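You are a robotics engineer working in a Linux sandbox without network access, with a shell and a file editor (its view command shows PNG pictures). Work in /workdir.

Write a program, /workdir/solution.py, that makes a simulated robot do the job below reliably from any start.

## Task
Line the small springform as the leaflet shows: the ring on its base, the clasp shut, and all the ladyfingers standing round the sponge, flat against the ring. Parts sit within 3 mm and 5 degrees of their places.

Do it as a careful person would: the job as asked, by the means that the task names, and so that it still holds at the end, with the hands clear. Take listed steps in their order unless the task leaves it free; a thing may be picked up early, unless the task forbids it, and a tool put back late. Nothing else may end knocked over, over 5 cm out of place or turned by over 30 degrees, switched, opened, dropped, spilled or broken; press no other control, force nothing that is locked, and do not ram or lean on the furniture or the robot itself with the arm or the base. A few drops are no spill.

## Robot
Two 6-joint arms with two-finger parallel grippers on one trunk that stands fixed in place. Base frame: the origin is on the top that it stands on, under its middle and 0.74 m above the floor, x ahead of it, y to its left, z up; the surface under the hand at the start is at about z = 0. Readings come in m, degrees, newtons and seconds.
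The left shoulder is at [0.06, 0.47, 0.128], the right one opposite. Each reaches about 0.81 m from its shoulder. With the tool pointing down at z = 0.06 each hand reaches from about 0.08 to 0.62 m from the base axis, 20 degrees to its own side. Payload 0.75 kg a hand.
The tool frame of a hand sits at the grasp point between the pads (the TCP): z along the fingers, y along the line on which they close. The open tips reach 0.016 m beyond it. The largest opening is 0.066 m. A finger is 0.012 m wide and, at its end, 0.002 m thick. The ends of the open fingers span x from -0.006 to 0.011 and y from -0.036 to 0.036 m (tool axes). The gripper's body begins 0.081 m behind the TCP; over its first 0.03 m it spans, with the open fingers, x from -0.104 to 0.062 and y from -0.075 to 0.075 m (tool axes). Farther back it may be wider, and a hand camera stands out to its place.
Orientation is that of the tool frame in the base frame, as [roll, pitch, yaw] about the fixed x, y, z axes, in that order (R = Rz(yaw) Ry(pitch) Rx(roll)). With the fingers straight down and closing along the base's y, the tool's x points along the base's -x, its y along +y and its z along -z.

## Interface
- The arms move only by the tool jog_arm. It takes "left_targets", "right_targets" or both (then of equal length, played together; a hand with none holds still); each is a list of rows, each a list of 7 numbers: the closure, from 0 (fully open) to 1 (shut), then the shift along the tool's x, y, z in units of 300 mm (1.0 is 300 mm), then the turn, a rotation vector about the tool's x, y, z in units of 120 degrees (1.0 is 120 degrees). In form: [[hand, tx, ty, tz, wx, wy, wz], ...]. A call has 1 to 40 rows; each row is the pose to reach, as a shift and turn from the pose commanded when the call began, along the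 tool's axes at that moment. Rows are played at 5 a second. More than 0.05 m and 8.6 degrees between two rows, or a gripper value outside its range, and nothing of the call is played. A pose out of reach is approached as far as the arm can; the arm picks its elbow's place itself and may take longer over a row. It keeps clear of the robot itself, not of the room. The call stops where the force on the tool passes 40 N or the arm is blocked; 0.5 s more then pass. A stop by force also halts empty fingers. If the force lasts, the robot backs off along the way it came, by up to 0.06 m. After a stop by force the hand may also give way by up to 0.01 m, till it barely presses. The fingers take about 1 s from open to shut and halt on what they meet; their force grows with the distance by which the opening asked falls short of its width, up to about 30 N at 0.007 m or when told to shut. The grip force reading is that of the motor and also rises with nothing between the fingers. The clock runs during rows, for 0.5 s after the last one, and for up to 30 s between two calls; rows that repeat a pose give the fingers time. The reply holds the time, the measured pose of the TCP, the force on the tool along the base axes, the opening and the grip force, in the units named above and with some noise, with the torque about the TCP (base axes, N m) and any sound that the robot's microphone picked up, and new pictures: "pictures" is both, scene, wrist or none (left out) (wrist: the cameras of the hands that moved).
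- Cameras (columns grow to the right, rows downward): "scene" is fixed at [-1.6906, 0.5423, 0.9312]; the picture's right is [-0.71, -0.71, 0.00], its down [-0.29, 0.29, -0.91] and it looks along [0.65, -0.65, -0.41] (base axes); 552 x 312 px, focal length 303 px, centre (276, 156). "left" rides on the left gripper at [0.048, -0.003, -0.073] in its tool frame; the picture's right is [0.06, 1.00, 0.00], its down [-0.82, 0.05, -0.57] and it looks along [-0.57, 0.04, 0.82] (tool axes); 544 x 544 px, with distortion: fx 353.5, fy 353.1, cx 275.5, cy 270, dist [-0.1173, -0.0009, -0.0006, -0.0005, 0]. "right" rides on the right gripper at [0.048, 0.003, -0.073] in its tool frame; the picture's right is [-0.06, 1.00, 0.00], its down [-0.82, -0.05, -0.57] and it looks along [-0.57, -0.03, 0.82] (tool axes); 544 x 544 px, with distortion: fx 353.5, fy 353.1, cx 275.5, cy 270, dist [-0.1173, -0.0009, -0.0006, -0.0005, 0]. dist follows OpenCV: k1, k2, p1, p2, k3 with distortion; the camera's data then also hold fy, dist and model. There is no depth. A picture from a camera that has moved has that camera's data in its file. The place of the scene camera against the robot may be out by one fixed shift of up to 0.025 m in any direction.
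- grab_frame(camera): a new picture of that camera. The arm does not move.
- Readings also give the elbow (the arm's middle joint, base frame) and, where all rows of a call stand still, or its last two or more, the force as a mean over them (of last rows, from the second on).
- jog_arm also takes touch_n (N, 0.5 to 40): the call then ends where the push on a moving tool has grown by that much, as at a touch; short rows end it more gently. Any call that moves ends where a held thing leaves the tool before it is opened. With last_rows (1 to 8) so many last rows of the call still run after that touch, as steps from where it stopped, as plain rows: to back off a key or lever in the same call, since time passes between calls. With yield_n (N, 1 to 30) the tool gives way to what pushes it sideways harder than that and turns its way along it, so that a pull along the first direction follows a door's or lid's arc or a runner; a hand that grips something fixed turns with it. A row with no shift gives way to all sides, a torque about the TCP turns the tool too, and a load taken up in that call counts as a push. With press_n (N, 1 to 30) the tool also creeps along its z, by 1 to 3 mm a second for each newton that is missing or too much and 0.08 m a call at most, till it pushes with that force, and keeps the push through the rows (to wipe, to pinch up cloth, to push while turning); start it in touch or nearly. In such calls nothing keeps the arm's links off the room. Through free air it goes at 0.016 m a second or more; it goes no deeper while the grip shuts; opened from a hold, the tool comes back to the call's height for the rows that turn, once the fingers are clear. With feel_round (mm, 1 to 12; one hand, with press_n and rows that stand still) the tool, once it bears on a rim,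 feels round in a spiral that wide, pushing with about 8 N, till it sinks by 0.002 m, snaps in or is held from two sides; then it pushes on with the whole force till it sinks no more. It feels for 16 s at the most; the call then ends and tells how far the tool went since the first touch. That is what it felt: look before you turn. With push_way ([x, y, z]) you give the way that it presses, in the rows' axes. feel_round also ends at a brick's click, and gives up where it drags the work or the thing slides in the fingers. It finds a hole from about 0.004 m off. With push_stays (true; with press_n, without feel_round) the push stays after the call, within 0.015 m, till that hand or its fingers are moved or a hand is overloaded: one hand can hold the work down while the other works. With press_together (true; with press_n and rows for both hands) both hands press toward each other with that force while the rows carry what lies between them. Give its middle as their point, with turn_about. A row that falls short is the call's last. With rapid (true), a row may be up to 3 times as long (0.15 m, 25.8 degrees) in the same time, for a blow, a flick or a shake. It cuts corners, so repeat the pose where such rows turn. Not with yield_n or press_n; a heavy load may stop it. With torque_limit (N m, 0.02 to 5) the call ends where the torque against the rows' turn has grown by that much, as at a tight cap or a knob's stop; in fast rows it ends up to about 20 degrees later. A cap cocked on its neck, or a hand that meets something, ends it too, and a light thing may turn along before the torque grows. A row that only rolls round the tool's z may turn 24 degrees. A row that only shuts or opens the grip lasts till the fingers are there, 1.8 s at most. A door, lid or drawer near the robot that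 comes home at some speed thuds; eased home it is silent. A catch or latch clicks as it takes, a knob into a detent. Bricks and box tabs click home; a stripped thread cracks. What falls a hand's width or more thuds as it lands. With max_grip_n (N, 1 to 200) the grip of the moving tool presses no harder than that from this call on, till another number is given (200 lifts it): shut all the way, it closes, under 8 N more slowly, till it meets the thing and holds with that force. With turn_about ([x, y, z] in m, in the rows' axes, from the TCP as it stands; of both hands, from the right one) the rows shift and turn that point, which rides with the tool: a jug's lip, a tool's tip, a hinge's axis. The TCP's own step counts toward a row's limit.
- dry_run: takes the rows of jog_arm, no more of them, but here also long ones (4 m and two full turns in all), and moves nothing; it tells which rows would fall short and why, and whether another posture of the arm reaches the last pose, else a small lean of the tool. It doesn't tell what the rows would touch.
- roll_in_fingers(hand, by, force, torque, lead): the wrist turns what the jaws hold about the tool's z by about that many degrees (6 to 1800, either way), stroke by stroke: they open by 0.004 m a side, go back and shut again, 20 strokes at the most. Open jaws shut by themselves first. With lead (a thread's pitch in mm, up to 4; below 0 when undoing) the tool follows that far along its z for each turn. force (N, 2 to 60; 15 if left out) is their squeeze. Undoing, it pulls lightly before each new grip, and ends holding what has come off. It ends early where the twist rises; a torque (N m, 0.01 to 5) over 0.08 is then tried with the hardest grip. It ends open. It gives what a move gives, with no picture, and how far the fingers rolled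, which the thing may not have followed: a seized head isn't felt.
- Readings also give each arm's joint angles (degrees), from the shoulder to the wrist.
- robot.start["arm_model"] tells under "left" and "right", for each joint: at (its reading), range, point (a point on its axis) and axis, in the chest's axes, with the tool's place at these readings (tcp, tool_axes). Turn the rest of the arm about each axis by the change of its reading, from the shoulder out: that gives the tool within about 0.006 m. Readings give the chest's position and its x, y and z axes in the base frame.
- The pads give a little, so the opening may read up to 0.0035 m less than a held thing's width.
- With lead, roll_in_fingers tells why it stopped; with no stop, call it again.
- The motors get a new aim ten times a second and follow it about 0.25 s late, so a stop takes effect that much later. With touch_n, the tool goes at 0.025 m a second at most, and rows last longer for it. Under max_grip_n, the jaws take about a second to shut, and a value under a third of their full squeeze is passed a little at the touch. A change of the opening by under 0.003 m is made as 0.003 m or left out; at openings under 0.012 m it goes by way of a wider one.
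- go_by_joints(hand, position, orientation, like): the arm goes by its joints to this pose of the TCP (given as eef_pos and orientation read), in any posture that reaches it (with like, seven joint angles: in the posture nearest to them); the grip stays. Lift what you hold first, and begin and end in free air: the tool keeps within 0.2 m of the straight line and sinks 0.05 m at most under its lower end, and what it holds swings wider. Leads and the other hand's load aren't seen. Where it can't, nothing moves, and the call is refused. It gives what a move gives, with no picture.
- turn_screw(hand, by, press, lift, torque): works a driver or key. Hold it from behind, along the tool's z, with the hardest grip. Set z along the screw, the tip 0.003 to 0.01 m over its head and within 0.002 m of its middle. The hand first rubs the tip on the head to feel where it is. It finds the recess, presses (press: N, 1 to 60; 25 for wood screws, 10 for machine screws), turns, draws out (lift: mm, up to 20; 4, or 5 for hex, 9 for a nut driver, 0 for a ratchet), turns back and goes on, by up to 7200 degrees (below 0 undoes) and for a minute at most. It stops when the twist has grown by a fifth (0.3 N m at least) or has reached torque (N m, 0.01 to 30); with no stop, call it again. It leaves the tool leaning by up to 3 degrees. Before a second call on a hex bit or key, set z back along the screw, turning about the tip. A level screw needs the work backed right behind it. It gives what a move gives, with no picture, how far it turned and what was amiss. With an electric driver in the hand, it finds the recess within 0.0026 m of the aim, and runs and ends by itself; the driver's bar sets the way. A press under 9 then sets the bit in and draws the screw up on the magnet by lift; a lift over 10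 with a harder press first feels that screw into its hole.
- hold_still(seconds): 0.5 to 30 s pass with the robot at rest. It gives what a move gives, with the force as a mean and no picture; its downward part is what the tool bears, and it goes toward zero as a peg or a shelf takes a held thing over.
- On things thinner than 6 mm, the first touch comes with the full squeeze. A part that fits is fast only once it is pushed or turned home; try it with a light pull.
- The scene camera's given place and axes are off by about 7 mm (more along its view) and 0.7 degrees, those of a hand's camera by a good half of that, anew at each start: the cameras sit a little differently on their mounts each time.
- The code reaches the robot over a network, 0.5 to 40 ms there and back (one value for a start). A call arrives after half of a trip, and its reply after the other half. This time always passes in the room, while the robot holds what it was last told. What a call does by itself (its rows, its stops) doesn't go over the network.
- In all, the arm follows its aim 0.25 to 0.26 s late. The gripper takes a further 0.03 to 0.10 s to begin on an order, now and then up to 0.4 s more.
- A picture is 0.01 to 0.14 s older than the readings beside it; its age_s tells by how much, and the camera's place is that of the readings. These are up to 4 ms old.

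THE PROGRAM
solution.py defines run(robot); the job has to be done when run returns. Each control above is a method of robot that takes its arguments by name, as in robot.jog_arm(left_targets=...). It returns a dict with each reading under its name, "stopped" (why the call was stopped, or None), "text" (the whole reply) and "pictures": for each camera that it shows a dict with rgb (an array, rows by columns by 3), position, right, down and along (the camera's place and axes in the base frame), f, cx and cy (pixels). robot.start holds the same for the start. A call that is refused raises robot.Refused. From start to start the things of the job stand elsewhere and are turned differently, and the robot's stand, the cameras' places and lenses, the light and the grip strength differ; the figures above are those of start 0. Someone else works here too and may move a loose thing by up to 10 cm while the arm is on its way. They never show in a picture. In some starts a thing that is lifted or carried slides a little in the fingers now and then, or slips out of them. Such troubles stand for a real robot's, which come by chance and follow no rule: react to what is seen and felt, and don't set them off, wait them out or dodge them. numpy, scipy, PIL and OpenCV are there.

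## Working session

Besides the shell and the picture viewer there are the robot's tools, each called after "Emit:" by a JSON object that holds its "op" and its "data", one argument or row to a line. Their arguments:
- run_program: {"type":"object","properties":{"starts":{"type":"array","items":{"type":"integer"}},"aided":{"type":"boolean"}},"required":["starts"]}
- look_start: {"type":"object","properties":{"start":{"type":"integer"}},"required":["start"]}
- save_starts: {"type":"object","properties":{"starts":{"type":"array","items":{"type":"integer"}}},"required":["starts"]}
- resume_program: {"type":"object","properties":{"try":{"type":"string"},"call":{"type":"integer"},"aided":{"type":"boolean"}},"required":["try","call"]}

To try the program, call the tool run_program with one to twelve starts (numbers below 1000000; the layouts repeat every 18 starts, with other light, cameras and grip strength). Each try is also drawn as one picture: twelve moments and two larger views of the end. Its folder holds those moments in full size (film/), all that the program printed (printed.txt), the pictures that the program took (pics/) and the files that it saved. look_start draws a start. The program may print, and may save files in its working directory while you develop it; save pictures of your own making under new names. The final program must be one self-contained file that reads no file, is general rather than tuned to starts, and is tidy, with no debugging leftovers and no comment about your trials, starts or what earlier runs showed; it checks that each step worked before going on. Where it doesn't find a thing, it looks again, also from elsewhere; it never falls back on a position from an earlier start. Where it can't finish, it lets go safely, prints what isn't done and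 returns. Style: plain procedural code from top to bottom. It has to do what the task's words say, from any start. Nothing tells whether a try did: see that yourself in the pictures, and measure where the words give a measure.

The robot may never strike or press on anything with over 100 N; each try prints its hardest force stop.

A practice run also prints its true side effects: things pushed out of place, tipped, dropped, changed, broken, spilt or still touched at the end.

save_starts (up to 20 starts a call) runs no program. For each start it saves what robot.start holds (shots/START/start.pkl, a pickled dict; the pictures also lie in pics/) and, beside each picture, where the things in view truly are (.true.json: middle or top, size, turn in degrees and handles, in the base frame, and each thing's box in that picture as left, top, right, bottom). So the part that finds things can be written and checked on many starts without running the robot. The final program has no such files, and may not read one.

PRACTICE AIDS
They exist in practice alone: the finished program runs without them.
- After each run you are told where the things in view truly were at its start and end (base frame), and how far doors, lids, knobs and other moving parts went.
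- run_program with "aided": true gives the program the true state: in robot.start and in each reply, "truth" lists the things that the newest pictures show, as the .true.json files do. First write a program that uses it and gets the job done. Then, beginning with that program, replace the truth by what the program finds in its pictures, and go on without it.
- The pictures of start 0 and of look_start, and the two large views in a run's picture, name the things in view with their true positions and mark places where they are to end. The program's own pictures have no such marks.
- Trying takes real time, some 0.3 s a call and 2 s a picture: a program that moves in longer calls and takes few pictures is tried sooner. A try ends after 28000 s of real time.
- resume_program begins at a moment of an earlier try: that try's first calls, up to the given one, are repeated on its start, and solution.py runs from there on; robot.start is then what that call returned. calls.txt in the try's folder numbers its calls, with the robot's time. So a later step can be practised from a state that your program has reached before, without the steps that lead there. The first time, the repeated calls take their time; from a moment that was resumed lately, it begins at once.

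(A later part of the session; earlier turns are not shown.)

```bash
cd /workdir/dev; cat p3_find.py p4_pan.py
```

```text
# ---------------------------------------------------------------- looking round

def begin(robot):
    """Take the first readings, and learn from the fingers how the cameras sit."""
    belief[:], spread[:] = 0, 0
    parent.clear()
    take_readings(robot.start)
    for hand in HANDS:
        picture = robot.start["pictures"][hand]
        spread[INDEX[hand], INDEX[hand]] = ARM_SIGMA ** 2
        mount[hand] = inverse(forward(hand, joints[hand])) @ picture_pose(picture)
        last_look[hand], opening[hand], sag[hand] = joints[hand], FULL_OPENING, JOINT_SAG
        aim[hand] = forward(hand, joints[hand] - JOINT_SAG)
        attach(hand + " fingers", hand, np.eye(4), 0.1, 0.1)
        fit(view_of(picture, hand), hand + " fingers")


def need(condition, complaint):
    if not condition:
        raise Trouble(complaint)


def spot(name):
    return place_of(name)[:3, 3]


def held_by(hand):
    return next((name for name in ["ring"] + BISCUITS if parent.get(name) == hand), None)


def still_holds(hand):
    return width[hand] > (0.8 if held_by(hand) == "ring" else 6.5)


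def take_hold(name, hand, frame, mm, degrees):
    """Note that the fingers have shut on a thing, which sits about so in them."""
    taken_at[hand] = tool_pose(hand)
    attach(name, hand, frame, 0.1, 0.1)
    loosen(name, mm, degrees, inverse(frame))
    need(still_holds(hand), "the %s is not between the fingers" % name)


def within_reach(hand, goal):
    """The goal, drawn toward the shoulder if it is too far off."""
    back = flat(*(5 * unit(shoulder(hand)[:2] - goal[:2, 3])))
    for _ in range(20):
        if np.linalg.norm(wrist_of(hand, reading_for(hand, goal))) < MAX_STRETCH - 2:
            break
        goal = back @ goal
    return goal


def safe_height(hand):
    return CARRYING_HEIGHT if held_by(hand) in BISCUITS else CRUISING_HEIGHT


def rise(robot, hand, height):
    here = tool_pose(hand)
    if here[2, 3] < height - 8:
        move(robot, hand, within_reach(hand, raised(here, height - here[2, 3])), 15)


def travel(robot, hand, goal, height=None):
    """Go to a pose by way of a height that clears everything on the table; the other hand makes room."""
    other = HANDS[hand == "left"]
    if np.linalg.norm((spot(other) - goal[:3, 3])[:2]) < 280 and abs(spot(other)[1]) < 400:
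        park(robot, other)
    height = height or safe_height(hand)
    rise(robot, hand, height)
    if goal[2, 3] < height - 8:
        move(robot, hand, within_reach(hand, raised(goal, height - goal[2, 3])))
    move(robot, hand, goal)


def park(robot, hand):
    travel(robot, hand, pointing_down(290, -440 * SIDE[hand], 230, 0))


def viewpoint(hand, point, distance, yaw, pitches):
    """A tool pose from which the camera sees the point, at the first pitch that the arm allows."""
    for pitch in np.array(pitches) * DEG:
        frame = pointing_down(0, 0, 0, yaw, pitch)
        frame[:3, 3] = point - apply(frame @ mount[hand], distance * unit(np.array([0, -0.25, 1])))
        frame[2, 3] = max(frame[2, 3], safe_height(hand))
        if in_reach(hand, frame, 4) and np.linalg.norm((frame @ mount[hand])[:2, 3]) > 110:
            return frame
    return None


def look_from(robot, hand, frame):
    rise(robot, hand, safe_height(hand))
    if not held_by(hand):
        opening[hand] = FULL_OPENING
    travel(robot, hand, frame)
    return look(robot, hand)


def viewpoints(hand, point, distance, turns=(0, 35, -35, 70, -70, 100, -100), pitches=FROM_ABOVE):
    """Viewpoints from several sides, first from the arm's own."""
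    outward = bearing(point - shoulder(hand))
    frames = [viewpoint(hand, point, distance, outward + turn * DEG, pitches) for turn in turns]
    return [frame for frame in frames if frame is not None]


def find(robot, hand, name):
    """Look for a thing where it last was, then over one part of the table after another."""
    last = [spot(name)[:2]] if name in parent else []
    for x, y in last + SEARCH_PLACES[name]:
        for frame in sorted(viewpoints(hand, np.array([x, y, 0.0]), 330), key=lambda frame: frame[0, 0])[:1]:
            view = look_from(robot, hand, frame)
            if find_in(view, name, (x, y), 180):
                return view
    raise Trouble("the %s was not found" % name)


def see_pan(view, moved=0.1):
    """Match the ring, and the base if it sits on that, allowing that they have moved by so many mm."""
    parts = carriers("ring")[::-1]
    loosen(parts[0], (moved, moved, 0), 0)
    return any([fit(view, name, share=0.5, least=20) for name in parts])


def find_clasp(robot, hand, angles, looks=1):
    """Find the ring or the pan anew, and how its clasp is turned, from where the fingers do not hide it."""
    lowest, seen = carriers("ring")[-1], 0
    for attempt in range(4 + looks):
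        frames = viewpoints(hand, apply(place_of("ring"), (0, -25 * ("lever" in parent), 30)), 220 if seen else 260)
        need(frames, "the %s is out of the %s camera's sight" % (lowest, hand))
        toward = unit(apply(place_of("ring"), (-20, -70, 0)) - spot("ring"))
        order = np.argsort([0.06 * k - abs(frame[:3, 0] @ toward + 0.2) for k, frame in enumerate(frames)])
        view = look_from(robot, hand, frames[order[attempt % len(frames)]])
        if not (see_pan(view, 0.1 if seen else 4) or find_in(view, lowest, spot(lowest), 130)):
            view = find(robot, hand, lowest)
        seen += bool(fit(view, "lever", share=0.75, least=24) if seen else find_lever(view, angles))
        if seen == looks:
            break
    need(seen, "the clasp was not found")


def see_held(robot, name, slide=0.2):
    """Look how a thing sits in the fingers. If it is not seen there, it may have slid or swung in them."""
    hand = parent[name]
    view, memory = look(robot, hand), remember()
    need(still_holds(hand), "the %s has slipped out" % name)
    for mm, share in ((slide, 0.7), (3, 0.75), (8, 0.8), (slide, 0.5)):
        loosen(name, (mm / 2, slide / 2, mm), (slide, 2 * mm, slide), relative(hand, name))
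        if fit(view, name, share):
            break
        recall(memory)
    return view


# ---------------------------------------------------------------- the ring and its clasp

def pinch(x, y, z, yaw, pitch=0.0):
    """The tool pose that has the middle of the pads at this point."""
    return pointing_down(x, y, z, yaw, pitch) @ pose((-PAD_MIDDLE, 0, 0))


def wall_grip(azimuth, side, pitch=0.0, radius=RING_INSIDE + 0.7):
    """A pose astride the ring's wall, in the ring's frame."""
    return flat(0, 0, 0, azimuth) @ pinch(radius, 0, WALL_GRIP_HEIGHT, side * np.pi / 2, pitch)


def ring_seat():
    """Where the ring is to sit, with its clasp where the left hand can work it."""
    return flat(*spot("base")[:2], FLANGE_TOP, bearing(shoulder("left") - spot("base")) + 125 * DEG)


def choose_wall_grip(hand, ring_poses, azimuths):
    for pitch in (0, 15, 30):
        for azimuth in azimuths:
            for side in (-1, 1):
                hold = wall_grip(azimuth * DEG, side, pitch * DEG)
                if all(in_reach(hand, raised(ring @ hold, 45), 6) for ring in ring_poses):
                    return hold
    raise Trouble("the ring cannot be taken within the %s arm's reach" % hand)


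def come_astride(robot, hold, gap):
    """Bring the left hand's open fingers down on both sides of the ring's wall."""
    opening["left"] = gap
    travel(robot, "left", place_of("ring") @ raised(hold, 45))
    for height in (28, 0):
        need(see_pan(look(robot, "left"), 1), "the ring has been moved")
        move(robot, "left", place_of("ring") @ raised(hold, height), 8)
    need(relative("left", "ring")[2, 3] < hold[2, 3] + 4, "the fingers did not get down beside the wall")


def see_ring_on_base(robot):
    """Measure from two sides how the ring lies on or against the base."""
    attach("ring", "base", relative("ring", "base"), 7, (8, 8, 2))
    frames = viewpoints("left", spot("ring"), 250, (35, -35), ASLANT)
    for frame in frames:
        view = look_from(robot, "left", frame)
        loosen("base", (1, 1, 0), 0)
        fit(view, "base", share=0.5)
        if not fit(view, "ring"):
            del parent["base"], parent["ring"]
            parent.pop("lever", None)
            raise Trouble("the ring is not seen on the base")


def take_ring(robot):
    if parent.get("ring") != "base":
        find(robot, "left", "ring")
        if np.linalg.norm(spot("ring") - spot("base")) < BEAD_RADIUS + FLANGE_RADIUS:
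            see_ring_on_base(robot)
    find_clasp(robot, "left", ANY_ANGLE)
    hold = choose_wall_grip("left", [place_of("ring"), ring_seat()], (-150, -170, -40, 160, -15, 130, 15, 100, 50))
    come_astride(robot, hold, 30)
    need(see_pan(look(robot, "left")), "the ring has been moved")
    grip(robot, "left", 0)
    need(width["left"] < 6, "the fingers did not shut on the ring's wall")
    take_hold("ring", "left", inverse(hold), (0.4, 0.3, 1), (1, 0.7, 0.7))
    loosen("ring", 0, (0, 0, 2))
    squeeze["gentle"] = squeeze["left"] / 4


def lower_ring(robot):
    """Carry the ring over the base and lower it, looking at both after each step."""
    rise(robot, "left", WALL_GRIP_HEIGHT + 50)
    see_held(robot, "ring")
    for height in (45, 30, 20, 11, 4, -2):
        held = relative("ring", "left")
        move(robot, "left", raised(ring_seat(), height) @ inverse(held), 15 if height > 40 else 5, held[:3, 3])
        if height > 10 and not fit(see_held(robot, "ring"), "base"):
            find(robot, "left", "base")
            raise Trouble("the base has been moved")
    grip(robot, "left", 18)
    attach("ring", "base", relative("ring", "base"), 2, 2)


def ring_is_seated():
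    ring = relative("ring", "base")
    return np.linalg.norm(ring[:3, 3] - (0, 0, FLANGE_TOP)) < 2.5 and lean(ring) < 1.7 * DEG


def set_ring_on_base(robot):
    if "base" not in parent:
        find(robot, "left", "base")
    if parent.get("ring") != "left":
        take_ring(robot)
    lower_ring(robot)
    see_ring_on_base(robot)
    need(ring_is_seated(), "the ring does not sit on the base")
    sounds.clear()
    ring = relative("ring", "base")
    attach("ring", "base", flat(*ring[:2, 3], FLANGE_TOP, heading(ring)), (0.5, 0.5, 0.1), (0.05, 0.05, 2))


def lever_push(angle, spin):
    """Tool pose and opening with one finger behind the lever and the other just inside the wall."""
    touch = apply(lever_pose(angle), (37, 2.7, 0))
    radius = np.hypot(*touch[:2])
    gap = radius - RING_INSIDE + 5
    return wall_grip(bearing(touch) + 6.5 / radius - spin, 1, 0, radius - gap / 2), gap


def swing_lever(robot):
    """Push the lever round till it snaps over. The ring turns along a little, and the hand follows it."""
    start = clasp_angle()
    come_astride(robot, *lever_push(start, -6 * DEG))
    loosen("ring", (1, 1, 0), 0)
    for angle in np.linspace(start, 12 * DEG, 8)[1:]:
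        hold, opening["left"] = lever_push(angle, 0.22 * (start - angle))
        move(robot, "left", place_of("ring") @ hold, 4)
    grip(robot, "left", opening["left"] + 6)


def shut_clasp(robot):
    """Swing the lever to the wall, then pinch its end against the wall till it clicks."""
    find_clasp(robot, "left", ANY_ANGLE)
    for _ in range(3):
        if clasp_angle() > 14 * DEG:
            swing_lever(robot)
            find_clasp(robot, "left", ANY_ANGLE)
    need(clasp_angle() <= 14 * DEG, "the lever did not swing over")
    come_astride(robot, wall_grip(-114 * DEG, 1, 0, 72), 40)
    loosen("ring", (1, 1, 0), 0)
    grip(robot, "left", 0, rows=6)
    grip(robot, "left", 34)
    find_clasp(robot, "left", ANY_ANGLE)
    clicked = any("click" in sound for sound in sounds)
    need(clasp_angle() < (5 if clicked else 1.5) * DEG, "the clasp did not click shut")


# ---------------------------------------------------------------- sliding the pan to the right hand

def room_at(points):
    """How far a pan standing at these points is from the rack and from the robot's post."""
    beside = np.abs((points - spot("rack")[:2]) @ place_of("rack")[:2, :2]) - RACK_HALF
    return np.minimum(np.linalg.norm(beside.clip(0), axis=-1) - FLANGE_RADIUS,
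                      np.linalg.norm(points, axis=-1) - POST_CLEARANCE)


def plan_slide():
    """A way with one bend to a free spot that both hands reach."""
    start = spot("base")[:2]
    grid = np.mgrid[130:341:10, -160:161:10].reshape(2, -1).T.astype(float)
    left, right = (np.linalg.norm(grid - shoulder(hand)[:2], axis=1) for hand in HANDS)
    merit = 4 * room_at(grid).clip(None, 30) - (right - 420).clip(0) - 2 * (left - 570).clip(0)
    goal = grid[np.argmax(merit - 0.05 * np.linalg.norm(grid - start, axis=1))]
    parts = np.linspace(0.1, 1, 10)[:, None, None]
    room = room_at(np.vstack([start + parts * (grid - start), goal + parts * (grid - goal)])).min(0)
    length = np.linalg.norm(grid - start, axis=1) + np.linalg.norm(grid - goal, axis=1)
    return grid[np.argmax(10 * room.clip(None, 30) - length)], goal


def slide_pan(robot):
    """Take the pan by its wall with the left hand and slide it over the table."""
    find_clasp(robot, "left", SHUT)
    park(robot, "right")
    stops = [flat(x, y, FLANGE_TOP - 1, heading(place_of("ring"))) for x, y in plan_slide()]
    nearest = (bearing(shoulder("left") - stops[-1][:3, 3]) - heading(stops[-1])) / DEG
    azimuths = sorted(range(-55, 225, 10), key=lambda azimuth: abs(wrap((azimuth - nearest) * DEG)))
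    come_astride(robot, choose_wall_grip("left", [place_of("ring")] + stops, azimuths), 18)
    grip(robot, "left", 0)
    hold, base = relative("left", "ring"), relative("base", "left")
    try:
        for stop in stops:
            way = (stop @ hold)[:2, 3] - spot("left")[:2]
            for part in np.linspace(1, 0, int(np.linalg.norm(way) / 40) + 2)[1:]:
                move(robot, "left", flat(*(-part * way)) @ stop @ hold, 8)
    finally:
        base = tool_pose("left") @ base
        attach("base", None, flat(*base[:2, 3], 0, heading(base)), (3, 3, 0.2), (0.05, 0.05, 3))
        loosen("ring", (1, 1, 0), 0)
    grip(robot, "left", 18)
    rise(robot, "left", 110)
    need(see_pan(look(robot, "left")), "the pan did not slide along")


def pan_is_handy():
    return np.linalg.norm((spot("base") - shoulder("right"))[:2]) < PAN_REACH


def ready_pan(robot):
    """Bring the pan where the right hand reaches all round it, and measure how it is turned."""
    if "rack" not in parent:
        find(robot, "right", "rack")
    if not pan_is_handy():
        slide_pan(robot)
    park(robot, "left")
    find_clasp(robot, "right", SHUT, looks=3)
    need(pan_is_handy(), "the pan is out of the right hand's reach")
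```

```bash
cd /workdir/dev; cat p5_line.py; cat x7.py; cat mk.py
```

```text
# ---------------------------------------------------------------- the ladyfingers

def slot_pose(name, inward=0.0, aside=0.0):
    """A ladyfinger's place in the ring's frame: x along the wall, y toward the sponge."""
    middle = apply(relative("base", "ring"), (0, 0, FLOOR_TOP + BISCUIT_HALF[2]))
    azimuth = SLOTS[BISCUITS.index(name)] + aside / SLOT_RADIUS
    return flat(*middle, azimuth) @ flat(SLOT_RADIUS - inward, 0, 0, np.pi / 2)


def handy(frame, hold):
    """Of the two tool poses that hold a ladyfinger standing there, the one that turns the wrist less."""
    holds = [frame @ flat(0, 0, 0, yaw) @ hold for yaw in (0, np.pi)]
    return min(holds, key=lambda tool: tool[0, 0] + 0.2 * tool[1, 0] - 3 * in_reach("right", tool, 6))


def biscuit_grip(frame):
    return handy(frame, pinch(0, 0, BISCUIT_GRIP_HEIGHT, 0))


def grip_gently(robot, name):
    """Shut to a hair over a ladyfinger's thickness, then onto it: met at speed, it would break."""
    gap = 11.0
    for _ in range(6):
        grip(robot, "right", gap, rows=1)
        if abs(width["right"] - 11) < 0.8:
            grip(robot, "right", 0, squeeze["gentle"])
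            take_hold(name, "right", relative(name, "right"), (0.8, 1, 0.8), (1.5, 2.5, 2))
            return
        gap += 0.5 * np.clip(11 - width["right"], -1, 1)
        grip(robot, "right", 17, rows=1)
    raise Trouble("the fingers did not close as asked")


def take_biscuit(robot, name):
    opening["right"] = 26
    travel(robot, "right", raised(biscuit_grip(place_of(name)), 45))
    loosen("rack", (1.5, 1.5, 0), (0, 0, 0.5))
    for height in (22, 0):
        view = look(robot, "right")
        if not fit(view, "rack"):
            find(robot, "right", "rack")
            raise Trouble("the rack has been moved")
        need(fit(view, name), name + " is not where it was")
        opening["right"] = 26 if height else 20
        move(robot, "right", raised(biscuit_grip(place_of(name)), height), 8)
    grip_gently(robot, name)
    rise(robot, "right", CARRYING_HEIGHT)
    see_held(robot, name, 1.3)


def carry_to(robot, name, frame, stride):
    held = relative(name, "right")
    move(robot, "right", handy(place_of("ring") @ frame, inverse(held)), stride, apply(held, (0, 0, -30)))


def foot_miss(name):
    """How far a ladyfinger's foot lies beside its place, and how it is turned against it."""
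    frame = inverse(slot_pose(name)) @ relative(name, "ring")
    return apply(frame, (0, 0, -BISCUIT_HALF[2]))[:2], wrap(2 * heading(frame)) / 2


def in_place(name, mm, degrees):
    shift, turn = foot_miss(name)
    return np.linalg.norm(shift) < mm and np.hypot(turn, lean(relative(name, "ring"))) < degrees * DEG


def lower_biscuit(robot, name):
    """Come down over the sponge, then outward into the row, so that no neighbour is pushed inward."""
    room = 0 if name in (BISCUITS[0], BISCUITS[-1]) else 2
    rise(robot, "right", CARRYING_HEIGHT)
    loosen("ring", (0.5, 0.5, 0), 0)
    for height, inward, aside in ((92, 7, 1), (42, 6, 1), (25, 0.7, 0.5)):
        carry_to(robot, name, raised(slot_pose(name, inward, aside * room), height), 20 if height > 60 else 6)
        if not see_pan(see_held(robot, name), 1 if height > 60 else 0.1) and height > 30:
            del parent["lever"]
            raise Trouble("the pan has been moved")


def see_standing(view, name):
    """Find a ladyfinger at its place in the pan: upright, leaning a little, or lying against the sponge."""
    shift, turn = foot_miss(name)
    upright = slot_pose(name) @ flat(*shift.clip(-3, 3), 0, np.clip(turn, -0.1, 0.1))
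    guesses = [("ring", upright, (1.5, 1, 0.3), (1, 0.3, 3)),
               ("ring", upright @ pose((0, 4, 0), (-8 * DEG, 0, 0)), (2, 2, 1), (3, 3, 6)),
               ("ring", upright @ pose((0, 10, -1.5), (-20 * DEG, 0, 0)), (3, 1, 1), (2, 6, 8))]
    return best_of(view, name, guesses, share=0.7)


def stand_biscuit(robot, name):
    """Line the foot up just over the pan's floor and set it down; if it slides aside, do so again more lightly."""
    depth = 1.2
    for _ in range(4):
        for height in (7, 4):
            carry_to(robot, name, raised(slot_pose(name), height), 6)
            see_pan(see_held(robot, name))
            check(name)
            if in_place(name, 1.2, 2.5):
                break
        carry_to(robot, name, raised(slot_pose(name), -depth), 4)
        if in_place(name, 1.4, 3):
            break
        depth = np.clip((slot_pose(name) - relative(name, "ring"))[2, 3], -2, depth)
    attach(name, "ring", relative(name, "ring"), 1, 2)
    grip(robot, "right", 20, squeeze["gentle"])
    rise(robot, "right", CRUISING_HEIGHT)
    view = look(robot, "right")
    see_pan(view)
    fit(view, "lever", share=0.8, least=28)
    need(see_standing(view, name), name + " is not seen in the pan")
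    check(name)


def regrip_biscuit(robot, name):
    """Take a ladyfinger in the pan again; on the way the inner finger sweeps it upright."""
    shift, turn = foot_miss(name)
    upright = place_of("ring") @ slot_pose(name) @ flat(np.clip(shift[0], -3, 3), 0)
    opening["right"] = 48
    travel(robot, "right", raised(biscuit_grip(upright @ flat(0, 15)), 45))
    for gap in (48, 40, 32, 24, 17):
        opening["right"] = gap
        move(robot, "right", biscuit_grip(upright @ flat(0, gap / 2 - 8.5)), 6)
    attach(name, None, upright, 1, 1)
    grip_gently(robot, name)


def check(name):
    pass


def place_biscuit(robot, name):
    if "lever" not in parent or not pan_is_handy():
        ready_pan(robot)
    if parent[name] == "ring":
        regrip_biscuit(robot, name)
    else:
        if parent[name] == "rack":
            take_biscuit(robot, name)
        lower_biscuit(robot, name)
    stand_biscuit(robot, name)
    need(in_place(name, 2.1, 4), name + " is not at its place")


def check_lining(robot):
    for frame in viewpoints("right", spot("base") + (0, 0, 50), 220, (0, -70)):
        view = look_from(robot, "right", frame)
        see_pan(view, 1)
        fit(view, "lever", 0.8, 24)
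        for name in BISCUITS:
            see_standing(view, name)
    for name in BISCUITS:
        check(name)


# ---------------------------------------------------------------- the whole job

def back_off(robot):
    """After a mishap, free the fingers of what they are not meant to hold, and lift both hands."""
    for hand in HANDS:
        spread[INDEX[hand], INDEX[hand]] += (0.1 * ARM_SIGMA) ** 2
        if not held_by(hand) and opening[hand] < 18:
            grip(robot, hand, width[hand] + 12)
        rise(robot, hand, safe_height(hand))


def persist(robot, step, *details):
    for _ in range(4):
        try:
            back_off(robot)
            step(robot, *details)
            return True
        except (Trouble, robot.Refused) as trouble:
            print("Trying again:", trouble)
            if True:
                mishap(robot)
    return False


def run(robot):
    begin(robot)
    steps = [(set_ring_on_base,), (shut_clasp,), (ready_pan,)] + [(place_biscuit, name) for name in BISCUITS]
    for step in steps + [(check_lining,)]:
        if not persist(robot, *step) and (len(step) == 1 or held_by("right")):
            break

def mishap(robot):
    hand='left' if held_by('left') else 'right'
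    if not held_by(hand) or still_holds(hand): return
    look(robot,hand); say('MISHAP',hand,width,squeeze,opening)
    p=spot(hand)*(1,1,0); attach(held_by(hand),None,flat(0,0,-200),1,1)
    for f in viewpoints(hand,p,280,(0,70,-70)): look_from(robot,hand,f); tell('ring','base','ladyfinger')
    raise RuntimeError('dropped')
"""mk.py [exp.py|-|final] [run call]"""
import sys,glob,pickle,gzip,base64,zlib
src=''.join(open(f).read() for f in sorted(glob.glob('/workdir/dev/p[0-9]_*.py')))
a=sys.argv[1:]
if a[:1]==['final']: src=src.rstrip()+'\n'
else:
    src+=open('/workdir/dev/dbg.py').read()+open('/workdir/dev/har.py').read()
    if a and a[0]!='-': src+=open(a[0]).read()
    if len(a)>1:
        L=pickle.load(gzip.open(glob.glob('/workdir/runs/'+(a[1].replace('.','_start') if '.' in a[1] else a[1]+'*'))[0]+'/log.pkz')); c=[c for c in L['calls'] if c['no']==int(a[2])+1][0]
        src+='\nSNAPNO=%s\nSNAP=%r\n'%(a[2],base64.b64encode(zlib.compress(pickle.dumps(c['snap']))))
compile(src,'s','exec'); open('/workdir/solution.py','w').write(src)
```

```bash
cd /workdir/dev; cat dbg.py har.py off.py ev.py hist.py sl.py cl.py sm.py crop.py ed.py
```

```text
# ================= development hooks (not part of the final program)
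import pickle as _pk, sys as _sys, time as _time, os as _os, traceback as _tb
np.set_printoptions(precision=2,suppress=True,linewidth=220)
DBG=dict(views=[],fits=[],calls=0,t=0,out=None,truth=None)
def say(*a):
    if DBG['out'] is None: DBG['out']=open('say.txt','a')
    print('[c%d v%d t%.0f]'%(DBG['calls'],len(DBG['views'])-1,DBG['t']),*a,file=DBG['out']); DBG['out'].flush()
def six(F):
    t=twist(F); return '(%.1f %.1f %.1f | %.1f %.1f %.1f)'%(*t[:3],*(t[3:]/DEG))
def desc(F): return '(%.1f %.1f %.1f yaw %.1f lean %.1f)'%(*F[:3,3],heading(F)/DEG,lean(F)/DEG)
def snapshot(): return dict(mem=remember(),tabs={k:dict(globals()[k]) for k in ('joints','width','squeeze','opening','aim','sag','mount','last_look')})
def restore(s):
    recall(s['mem'])
    for k,v in s['tabs'].items(): globals()[k].clear(); globals()[k].update(v)
_view_of=view_of
def view_of(picture,hand):
    v=_view_of(picture,hand)
    DBG['views'].append(dict(picture=picture,hand=hand,fits=[],call=DBG['calls'],truth=DBG['truth'],tool=tool_pose(hand),snap=snapshot()))
    return v
_fit=fit
def fit(view,name,*a,**k):
    loc={}
    def prof(frame,ev,arg):
        if ev=='return' and frame.f_code is _fit.__code__: loc.update(frame.f_locals)
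        return prof
    def tr(frame,ev,arg):
        if frame.f_code is _fit.__code__: frame.f_trace_lines=False; return prof
    p0=visible_edges(view,name)[0]; F0=in_camera(view,name)
    rec=DBG['views'][-1]
    if not rec['fits']: rec['snap']=snapshot()
    _sys.settrace(tr)
    try: ok=_fit(view,name,*a,**k)
    finally: _sys.settrace(None)
    f=dict(name=name,ok=ok,p0=p0,args=(a,k))
    if 'miss' in loc and len(loc['pixels'])==len(loc['miss']):
        good=loc['found']&(np.abs(loc['miss'])<1.3); f.update(p=loc['pixels'],good=good,place=place_of(name),rel=relative(name,parent[name]),parent=parent[name])
        say('  fit',name,'OK' if ok else 'FAIL','n%d q%.2f chi%.0f'%(len(good),good.mean(),loc['pull']@loc['doubt']@loc['pull']),'d%.1f'%np.linalg.norm((inverse(F0)@in_camera(view,name))[:3,3]),(six if parent[name] in HANDS else desc)(relative(name,parent[name])),parent[name] or '')
    else: say('  fit',name,'unseen',len(p0))
    rec['fits'].append(f); rec['tool']=tool_pose(view['hand'])
    return ok
def overlay(rec,k=1.0,marks=True):
    im=cv2.resize(rec['picture']['rgb'][:,:,::-1],None,fx=k,fy=k,interpolation=cv2.INTER_AREA if k<1 else cv2.INTER_CUBIC)
    for f in rec['fits'] if marks else []:
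        if 'p' in f:
            for p,g in zip(f['p'],f['good']): cv2.circle(im,tuple(int(x) for x in ((p+.5)*k-.5)*16),14,((0,255,0) if f['ok'] else (0,255,255)) if g else (0,0,255),-1,cv2.LINE_AA,4)
        if not f['ok']:
            for p in f['p0']: cv2.circle(im,tuple(int(x) for x in ((p+.5)*k-.5)*16),10,(255,0,255),-1,cv2.LINE_AA,4)
    return im

class Spy:
    def __init__(s,r): s.r=r; s.start=r.start; s.Refused=r.Refused; s.calls=[]; DBG['truth']=r.start.get('truth')
    def __getattr__(s,n):
        def f(**k):
            s.calls.append(dict(n=n,k=k,snap=snapshot(),no=DBG['calls']+1))
            r=getattr(s.r,n)(**k); DBG['calls']+=1; DBG['t']=r.get('time',DBG['t'])
            if r.get('truth'): DBG['truth']=r['truth']
            s.calls[-1]['r']={a:b for a,b in r.items() if a!='pictures'}
            if n!='grab_frame':
                DBG['last']=r
                x=[l for l in r['text'].split('\n') if not l.startswith(('time','left_','right_','chest')) and 'joints allow' not in l]
                if x or r['stopped']: say('!!',r['stopped'],x)
            return r
        return f
_move=move
def move(robot,hand,goal,*a,**k):
    try: _move(robot,hand,goal,*a,**k)
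    finally:
        T=tool_pose(hand); tip=k.get('tip',(0,0,FINGERTIP)); r=DBG.get('last',robot.start)
        say('move',hand,goal[:3,3].round(1),'yaw %.0f'%(wrap(heading(goal)+np.pi)/DEG),'err',(apply(T,tip)-apply(goal,tip)).round(1),(twist(T@inverse(goal))[3:]/DEG).round(1),'F',r[hand+'_ft_force'],'w %.1f'%width[hand])
_grip=grip
def grip(robot,hand,*a,**k):
    _grip(robot,hand,*a,**k); r=DBG['last']; say('grip',hand,a,k,'w %.1f'%width[hand],'f',r[hand+'_finger_force'],'F',r[hand+'_ft_force'])
def tell(*names):
    say('   TRUTH',*['%s %s y%.0f %s;'%(t['name'].split()[-1],[round(x*1000) for x in t['centre']],t.get('yaw',0),t.get('tilt',t.get('now'))) for t in DBG['truth'] or [] if t['name'].split()[-1] in names])
def check(name):
    O=inverse(flat(*spot('base')[:2],0,heading(place_of('ring')))); F=O@place_of(name); T=DBG['truth'] or []; msg=''
    for t in T: DBG[t['name']]=t
    az=bearing(F[:3,3]); ax=flat(0,0,0,-az)[:3,:3]@F[:3,2]
    if T and 'small pan base' in DBG:
        yaw=DBG['small pan ring']['yaw']*DEG
        R=inverse(flat(*np.array(DBG['small pan base']['centre'][:2])*1000,0,yaw)); B=[(apply(R,np.array(t['centre'])*1000),t) for t in T if t['name']=='ladyfinger']
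        if B: p,t=min(B,key=lambda b:np.linalg.norm(b[0]-F[:3,3])); msg='TRUE r %.1f az %.1f z %.0f tilt %s yaw %.1f dtool %.1f %.1f'%(np.hypot(*p[:2]),bearing(p)/DEG,p[2],t['tilt'],wrap(2*(t['yaw']*DEG-yaw-bearing(p)-np.pi/2))/2/DEG,*((p-F[:3,3])@(O@tool_pose('right'))[:3,:2]))
    say('   CHECK',name,'r %.1f az %.1f z %.1f out %.1f tang %.1f yaw %.1f'%(np.hypot(*F[:2,3]),az/DEG,F[2,3],ax[0]/DEG,ax[1]/DEG,wrap(2*(heading(F)-az-np.pi/2))/2/DEG),msg)
_print=print
def print(*a,**k):
    if 'file' not in k: say('PRINT',*a)
    _print(*a,**k)
_run=globals().get('run')
def run(robot):
    spy=Spy(robot)
    try:
        if 'SNAP' in globals():
            import base64,zlib; restore(_pk.loads(zlib.decompress(base64.b64decode(SNAP)))); take_readings(robot.start) if robot.start.get('left_eef_pos') else 0; DBG['calls']=SNAPNO
        globals().get('experiment',_run)(spy)
    except Exception: say(_tb.format_exc()); _print(_tb.format_exc()[-80:])
    spy.calls.append(dict(n='end',snap=snapshot(),no=DBG['calls']+1))
    for rec in DBG['views']:
        rec['picture']=dict(rec['picture'],rgb=cv2.imencode('.png',rec['picture']['rgb'])[1])
    import gzip
    with gzip.open('log.pkz','wb',1) as f: _pk.dump(dict(views=DBG['views'],calls=spy.calls),f)
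import sys,pickle,glob,time,os
src=''.join(open(f).read() for f in sorted(glob.glob('/workdir/dev/p[0-9]_*.py')))+open('/workdir/dev/dbg.py').read()
open('/tmp/all.py','w').write(src)
exec(compile(src,'/tmp/all.py','exec'))
DBG['out']=sys.stdout
from plot import sheet,panel
def show(recs,n=4,k=0.75,H=544,marks=True,labels=None):
    ims=[]
    for i,r in enumerate(recs):
        im=overlay(r,k,marks)[:int(H*k)].copy(); cv2.putText(im,str(labels[i] if labels else i),(3,im.shape[0]-6),0,0.5,(0,255,255),1); ims.append(im)
    sheet(ims,n,'/workdir/pics/a.png')
def load(run):
    import gzip
    L=pickle.load(gzip.open(rundir(run)+'/log.pkz'))
    for v in L['views']: v['picture']['rgb']=cv2.imdecode(v['picture']['rgb'],1)
    return L
def rundir(run): return '/workdir/runs/'+run.replace('.','_start') if '.' in run else glob.glob(f'/workdir/runs/{run}*')[0]
def runs(*pre): return [os.path.basename(d).replace('_start','.') for p in pre for d in (sorted(glob.glob(f'/workdir/runs/{p}*')) if '.' not in p else [rundir(p)]) if os.path.exists(d+'/log.pkz')]
def mkview(r):
    view=dict(r['picture'],hand=r['hand'],image=r['picture']['rgb'].astype(np.float32)); view['clear']=clear_part(view)
    warmth = cv2.blur(view["image"] @ np.float32(WARMER), (5, 1)); view["grain"] = 0.74 * np.median(np.abs(warmth[2:] - warmth[:-2])) + 0.05
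    DBG['views'].append(dict(r,fits=[])); return view
def after(L,r): return [c for c in L['calls'] if c['no']==r['call']+1][0]['snap']
def quiet(): DBG['out']=open('/dev/null','w')
"""ev.py runprefix: troubles and the true errors at the last check"""
import sys,glob,re,numpy as np
for d in sorted(glob.glob('/workdir/runs/%s*'%sys.argv[1].replace('.','_start')),key=lambda d:int(d.split('start')[-1])):
    S=open(d+'/say.txt').read().split('\n'); out=[]; last={}
    for l in S:
        if 'PRINT' in l: out.append(re.sub(r' t\d+\] PRINT( Trying again:)?',']',l).replace('ladyfinger ','L'))
        if 'Traceback' in l: out.append('CRASH')
        if 'heard' in l and 'click' not in l: out.append(l[:70])
        m=re.search(r'CHECK ladyfinger (\d+) r (\S+) az (\S+) .* yaw (\S+) TRUE r (\S+) az (\S+) z (\S+) tilt (\S+)(?: yaw (\S+))?',l)
        if m: last[int(m[1])]=[float(x or 0) for x in m.groups()[1:]]
    msg=''
    if last:
        k=np.array(sorted(last)); A=np.array([last[i] for i in k]); w=lambda a:(a+180)%360-180
        daz=w(A[:,4]-15-30*k); e=np.hypot(A[:,3]-55.2,daz*0.963)
        msg='n%d r %.1f..%.1f daz %.1f..%.1f (est bias %.1f) maxerr %.1f tilt %d yaw %.1f'%(len(k),A[:,3].min(),A[:,3].max(),daz.min(),daz.max(),np.mean(w(A[:,4]-A[:,1])),e.max(),A[:,6].max(),np.abs(A[:,7]+daz).max())
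    print(d.split('/')[-1],msg,*out,sep=' | ')
import sys,re,collections
for run in sys.argv[1:]:
    H=collections.defaultdict(list)
    for l in open('/workdir/runs/%s/say.txt'%run.replace('.','_start')):
        m=re.search(r'CHECK ladyfinger (\d+) r (\S+) az (\S+) z (\S+).* yaw (\S+) TRUE r (\S+) az (\S+) z (\S+)',l)
        if m:
            k=int(m[1]); w=lambda a:(float(a)-15-30*k+180)%360-180
            H[k].append(('h' if float(m[8])>50 else '')+'%.1f/%.1f'%(w(m[3]),w(m[7]))+('' if float(m[8])>50 else '(r%.0f)'%float(m[6])))
    print(run,*['L%d '%k+' '.join(H[k][-3:]) for k in H],sep=' | ')
"""sl.py runs: changes of the held pose between views"""
import sys,glob,re,numpy as np
from scipy.spatial.transform import Rotation as R
for p in sys.argv[1:]:
  for d in sorted(glob.glob('/workdir/runs/%s*'%p),key=lambda d:int(d.split('start')[-1])):
    H={}
    for l in open(d+'/say.txt'):
        m=re.match(r'\[c(\d+) v(\d+) .*fit ladyfinger (\d+) OK n\d+ q(\S+) .*\((.*)\) right',l)
        if m:
            k=(int(m[3]),int(m[1])); q=float(m[4])
            if k not in H or q>H[k][0]+0.04: H[k]=(q,np.array(m[5].replace('|','').split(),float))
    K=list(H); out=[]
    for a,b in zip([None]+K,K):
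        p1=H[b][1]; p0=H[a][1] if a and a[0]==b[0] else np.array([4,0,36,0,180,0.])
        ax=lambda p:R.from_rotvec(p[3:],degrees=True).apply([0,0,1])
        dz=p1[2]-p0[2]; da=np.degrees(ax(p1)[0]-ax(p0)[0])
        if abs(dz)>(2 if a and a[0]==b[0] else 3) or abs(da)>3: out.append('L%d c%d dx%.1f dz%.1f rot%.1f'%(*b,p1[0]-p0[0],dz,da))
    print(d.split('/')[-1],len({k[0] for k in K}),*out,sep=' | ')
"""cl.py run a b: calls"""
import sys,pickle,gzip,numpy as np
L=pickle.load(gzip.open('/workdir/runs/%s/log.pkz'%sys.argv[1].replace('.','_start')))
for c in L['calls']:
    if int(sys.argv[2])<=c['no']<=int(sys.argv[3]) and 'r' in c and 'time' in c['r']:
        r=c['r']; h='left' if 'left_targets' in c['k'] else 'right'; T=c['k'].get(h+'_targets')
        print(c['no'],c['n'],h,'rows',T and len(T),'gap %.1f'%(66*(1-T[0][0])) if T else '',c['k'].get('max_grip_n',''),'t',r['time'],(np.array(r[h+'_eef_pos'])*1e3).round(1),'F',r[h+'_ft_force'],'w %.1f'%(r[h+'_width']*1e3),r[h+'_finger_force'],[l[:60] for l in r['text'].split('\n') if not l.startswith(('time','left_','right_','chest'))])
"""sm.py ncols scale height run:i,j,a-b ... [nomarks] [gamma]"""
exec(open('/workdir/dev/off.py').read())
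R=[];lab=[]
for a in sys.argv[4:]:
    if ':' not in a: continue
    run,ids=a.split(':'); V=load(run.replace('.','_start')+'/../'+run.replace('.','_start') if 0 else run)['views']
    for x in ids.split(','):
        x=list(map(int,x.split('-')))
        for i in range(x[0],min(x[-1]+1,len(V))):
            if 'gamma' in sys.argv: V[i]['picture']['rgb']=(255*(V[i]['picture']['rgb']/255)**0.6).astype(np.uint8)
            R.append(V[i]); lab.append(f'{run}:{i}')
show(R,int(sys.argv[1]),float(sys.argv[2]),int(sys.argv[3]),'nomarks' not in sys.argv,lab)
"""crop.py ncols size run:i[:name] ..."""
exec(open('/workdir/dev/off.py').read())
ims=[]; S=int(sys.argv[2]); Ls={}
for a in sys.argv[3:]:
    run,i,*nm=a.split(':'); L=Ls.setdefault(run,None) or load(run); Ls[run]=L; r=L['views'][int(i)]
    F=[f for f in r['fits'] if 'p' in f and (nm[0] if nm else 'lady') in f['name']]
    P=np.vstack([f['p'] for f in F]); c=(P.min(0)+P.max(0))/2; s=max(np.ptp(P,axis=0).max()*0.62,30); k=S/2/s
    M=np.array([[k,0,S/2-k*c[0]],[0,k,S/2-k*c[1]]]); im=cv2.warpAffine(r['picture']['rgb'][:,:,::-1],M,(S,S),flags=cv2.INTER_CUBIC)
    im=(255*(im/255)**0.7).astype(np.uint8)
    for f in F:
        for p,g in zip(f['p'],f['good']): cv2.circle(im,tuple(int(round(x)) for x in M@np.r_[p,1]),1,(0,255,0) if g else (0,0,255),-1)
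    cv2.putText(im,a,(3,S-5),0,0.45,(0,255,255)); ims.append(im)
sheet(ims,int(sys.argv[1]),'/workdir/pics/a.png')
def edit(f,*pairs):
    s=open(f).read()
    for a,b in zip(pairs[::2],pairs[1::2]):
        if isinstance(a,tuple):
            i=s.index(a[0]); j=s.index(a[1],i+1) if a[1] else len(s); s=s[:i]+b+s[j:]
        else:
            assert s.count(a)==1,(f,s.count(a),a); s=s.replace(a,b)
    open(f,'w').write(s)
```

```bash
cd /workdir/dev; python3 hist.py 028.8; python3 hist.py 028.19; python3 sl.py 028; ls ../runs/028_start19
```

```text
028.8 | L1 h0.6/1.9 0.0/0.8(r55) 1.7/3.0(r56) | L2 h1.8/3.0 -0.9/1.1(r55) 0.1/0.6(r56) | L3 h0.8/2.2 0.0/1.9(r55) 0.3/1.0(r56) | L4 h2.6/3.0 1.2/1.8(r53) -1.0/-0.3(r54) | L5 -0.8/-0.9(r54) -0.4/0.1(r55) -0.3/0.6(r56) | L6 h-1.0/-0.6 -1.1/0.3(r54) -0.8/-0.2(r54) | L7 h0.1/0.8 0.3/0.8(r54) -0.2/0.7(r53) | L8 h0.6/1.0 1.2/1.0(r55) 0.9/1.6(r54) | L9 h-0.5/0.0 0.1/0.9(r55) 0.6/1.3(r54) | L10 h-0.4/-0.1 -0.4/-0.2(r55) 0.5/1.9(r55) | L11 h-1.1/-1.8 -1.4/-1.8(r54) -0.4/0.1(r54) | L12 h-0.5/0.4 -0.6/0.4(r55) -0.4/0.4(r55)
028.19 | L1 h0.8/1.7 0.7/1.5(r55) 1.1/1.7(r56) | L2 h1.3/1.4 0.3/1.1(r55) 0.1/0.1(r55) | L3 h1.0/1.2 -1.0/-0.4(r56) -2.0/-1.8(r56) | L4 h-0.5/-1.5 0.6/-0.5(r55) -1.0/-0.5(r55) | L5 h-0.9/-0.9 -0.9/-0.9(r52) -1.1/-0.9(r52) | L6 h0.1/0.4 0.1/0.5(r54) 0.3/0.5(r54) | L7 h0.2/0.5 0.1/0.3(r54) 0.2/0.3(r54) | L8 h-0.4/0.1 -0.1/0.1(r55) -0.1/0.1(r55) | L9 h-0.2/0.4 -0.2/0.4(r55) 0.0/0.4(r55) | L10 h-0.2/0.5 -1.4/-0.7(r54) -0.7/-0.7(r54) | L11 h-0.4/0.1 -0.9/-0.9(r55) -0.4/-0.9(r55) | L12 h-0.3/0.5 -0.2/0.5(r54) 0.5/0.5(r54)
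028_start8 | 12 | L5 c243 dx-1.9 dz0.3 rot4.0 | L6 c274 dx-2.1 dz0.5 rot4.1 | L9 c344 dx-2.4 dz1.4 rot3.4 | L11 c388 dx-2.4 dz0.0 rot4.0
028_start11 | 12 | L9 c294 dx-1.6 dz-0.3 rot3.2
028_start14 | 12 | L2 c139 dx-3.6 dz-0.3 rot3.3 | L3 c160 dx-1.6 dz-0.8 rot4.6 | L4 c183 dx-3.2 dz-0.9 rot4.6 | L5 c206 dx-1.6 dz0.6 rot5.9 | L6 c232 dx-2.4 dz-0.1 rot4.7 | L7 c253 dx-2.1 dz0.6 rot4.7 | L8 c282 dx0.1 dz2.3 rot1.1 | L9 c300 dx-2.8 dz0.6 rot5.3 | L10 c326 dx-2.2 dz1.2 rot5.4 | L11 c347 dx-2.4 dz0.6 rot4.9 | L11 c351 dx0.1 dz2.5 rot0.8 | L12 c373 dx-3.3 dz0.1 rot5.2
028_start15 | 12
028_start16 | 12 | L4 c171 dx-1.4 dz-0.5 rot3.1 | L8 c269 dx-2.7 dz1.0 rot3.6 | L9 c292 dx-2.3 dz0.4 rot3.3 | L10 c313 dx-1.2 dz0.0 rot3.4 | L11 c334 dx-1.2 dz-1.4 rot3.3
028_start17 | 12
028_start18 | 12 | L11 c323 dx-1.8 dz-0.9 rot3.5
028_start19 | 12
calls.txt
film
film.png
log.pkz
pics
printed.txt
say.txt
solution.py
```

View /workdir/runs/028_start19/film.png

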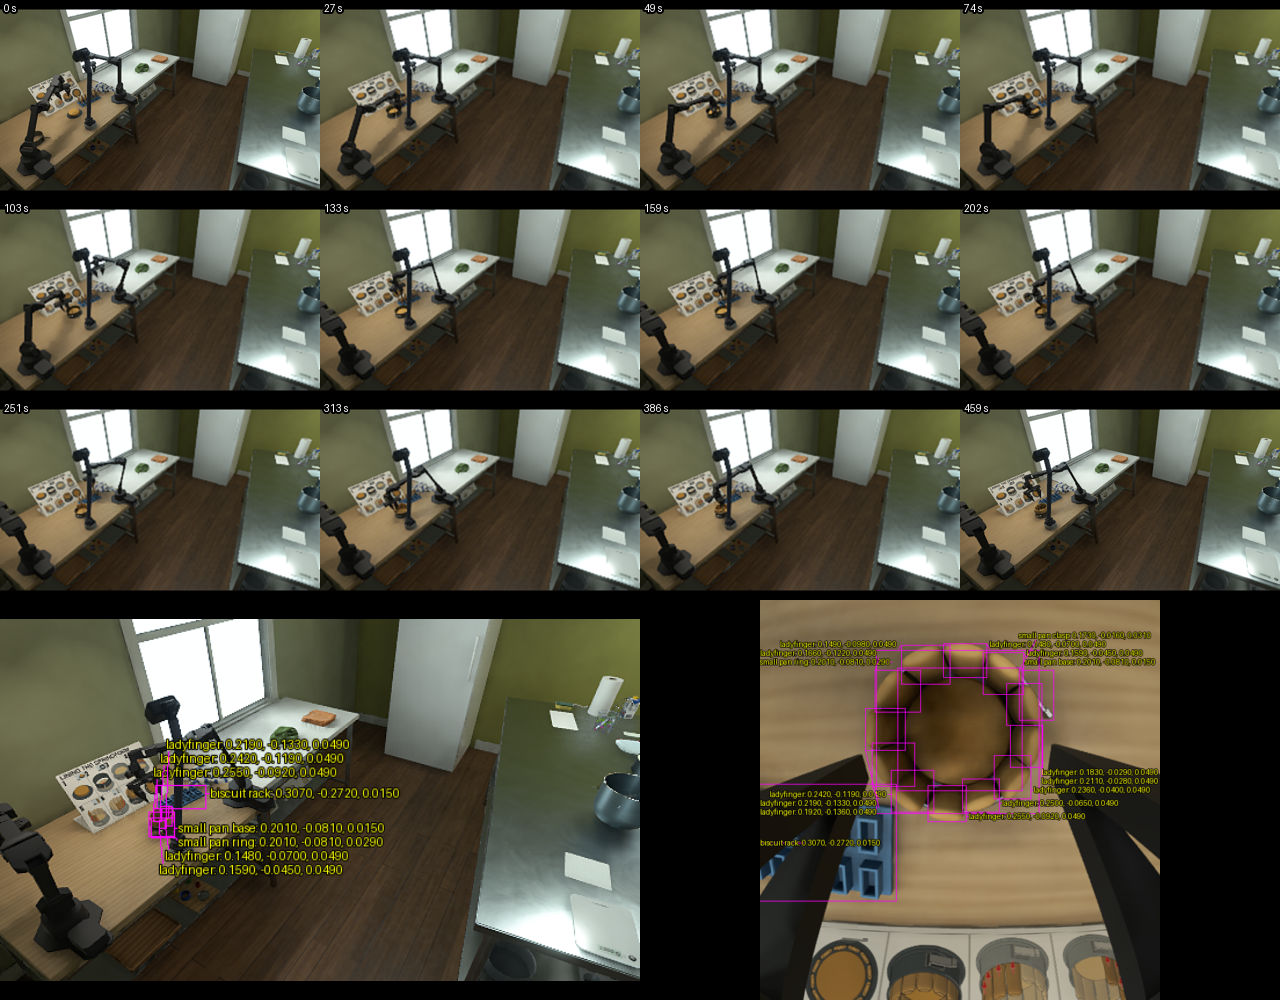

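```bash
cd /workdir; ls runs/028_start19/film; grep -n "ladyfinger 5 " runs/028_start19/say.txt | cut -c1-200; ls shots | head -30; cat shots/0/pics/*right*.true.json 2>/dev/null | head -c 1500
```

```text
00_0s.png
01_27s.png
02_49s.png
03_74s.png
04_103s.png
05_133s.png
06_159s.png
07_202s.png
08_251s.png
09_313s.png
10_386s.png
11_459s.png
310:[c192 v68 t243]   fit ladyfinger 5 OK n51 q1.00 chi1 d0.1 (54.0 -28.1 52.0 yaw 90.3 lean 0.2) rack
313:[c194 v69 t245]   fit ladyfinger 5 OK n68 q1.00 chi0 d0.1 (54.1 -28.2 52.1 yaw 90.4 lean 0.3) rack
318:[c199 v70 t251]   fit ladyfinger 5 OK n68 q0.99 chi1 d1.7 (1.6 0.5 35.0 | 0.7 178.2 -1.7) right
320:[c201 v71 t255]   fit ladyfinger 5 OK n68 q0.87 chi0 d0.0 (1.6 0.5 35.0 | 0.5 178.3 -1.6) right
324:[c203 v72 t257]   fit ladyfinger 5 OK n67 q0.94 chi1 d0.3 (1.4 0.2 35.1 | 1.1 178.4 -1.7) right
328:[c205 v73 t259]   fit ladyfinger 5 OK n67 q1.00 chi0 d0.2 (1.4 0.2 35.3 | 1.5 178.6 -1.7) right
332:[c207 v74 t260]   fit ladyfinger 5 OK n54 q1.00 chi0 d0.0 (1.5 0.2 35.3 | 1.5 178.8 -1.7) right
335:[c207 v74 t260]    CHECK ladyfinger 5 r 55.3 az 166.2 z 57.0 out 0.2 tang -0.1 yaw -1.3 TRUE r 55.4 az 166.1 z 58 tilt 1 yaw -2.1 dtool -0.1 0.1
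337:[c209 v75 t262]   fit ladyfinger 5 OK n53 q0.98 chi0 d0.0 (1.5 0.3 35.3 | 1.6 178.9 -1.6) right
340:[c209 v75 t262]    CHECK ladyfinger 5 r 54.8 az 164.1 z 52.9 out 0.4 tang -0.1 yaw 0.7 TRUE r 54.7 az 164.1 z 54 tilt 1 yaw -0.1 dtool 0.1 -0.1
347:[c213 v76 t266]   fit ladyfinger 5 OK n70 q0.94 chi20 d3.2 (-49.8 13.7 45.7 yaw -106.5 lean 3.0) ring
348:[c213 v76 t266]    CHECK ladyfinger 5 r 52.1 az 164.1 z 49.1 out -2.9 tang 0.2 yaw -0.7 TRUE r 51.5 az 164.1 z 49 tilt 4 yaw -0.1 dtool -0.1 -0.6
632:[c371 v137 t455]   fit ladyfinger 5 OK n31 q1.00 chi22 d4.7 (-49.0 11.0 45.7 yaw -105.4 lean 2.1) ring
648:[c373 v138 t459]   fit ladyfinger 5 OK n35 q0.94 chi8 d2.2 (-48.2 11.4 45.7 yaw -105.5 lean 1.6) ring
660:[c373 v138 t459]    CHECK ladyfinger 5 r 51.2 az 163.9 z 49.0 out -1.5 tang -0.0 yaw 0.4 TRUE r 51.5 az 164.1 z 49 tilt 4 yaw -0.1 dtool -0.3 0.3
0
1
10
11
12
13
14
15
16
17
2
3
4
5
6
7
8
9
{"time_s": 0.0, "things": [{"name": "small pan base", "centre": [0.344, 0.09, 0.015], "size": [0.14, 0.14, 0.03], "yaw": -75.0, "tilt": 0, "foot_top_z": [0.0, 0.03]}, {"name": "small pan ring", "centre": [0.309, 0.411, 0.026], "size": [0.129, 0.13, 0.052], "yaw": -70.0, "tilt": 0, "foot_top_z": [0.0, 0.052]}, {"name": "ladyfinger", "centre": [0.356, -0.295, 0.052], "size": [0.028, 0.01, 0.08], "yaw": -180.0, "tilt": 0, "foot_top_z": [0.012, 0.092], "box": [373, 37, 420, 85]}, {"name": "ladyfinger", "centre": [0.356, -0.259, 0.052], "size": [0.028, 0.01, 0.08], "yaw": -180.0, "tilt": 0, "foot_top_z": [0.012, 0.092], "box": [415, 37, 474, 86]}, {"name": "ladyfinger", "centre": [0.356, -0.223, 0.052], "size": [0.028, 0.01, 0.08], "yaw": -180.0, "tilt": 0, "foot_top_z": [0.012, 0.092], "box": [462, 38, 522, 89]}, {"name": "ladyfinger", "centre": [0.356, -0.187, 0.052], "size": [0.028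, 0.01, 0.08], "yaw": -180.0, "tilt": 0, "foot_top_z": [0.012, 0.092], "box": [507, 42, 564, 94]}, {"name": "ladyfinger", "centre": [0.356, -0.151, 0.052], "size": [0.028, 0.01, 0.08], "yaw": -180.0, "tilt": 0, "foot_top_z": [0.012, 0.092], "box": [546, 48, 598, 100]}, {"name": "ladyfinger", "centre": [0.356, -0.115, 0.052], "size": [0.028, 0.01, 0.08], "yaw": -180.0, "tilt": 0, "foot_top_z": [0.012, 0.092], "box": [578, 55, 624, 108]}, {"name": "ladyfinger", "centre": [0.3, -0.295, 0.052], "size": [0.028, 0.01, 0.08], "yaw": -180.0, "tilt": 0, "foot_top_z": [0.012, 0.092], "box": [371, -58, 430, 7]},
```

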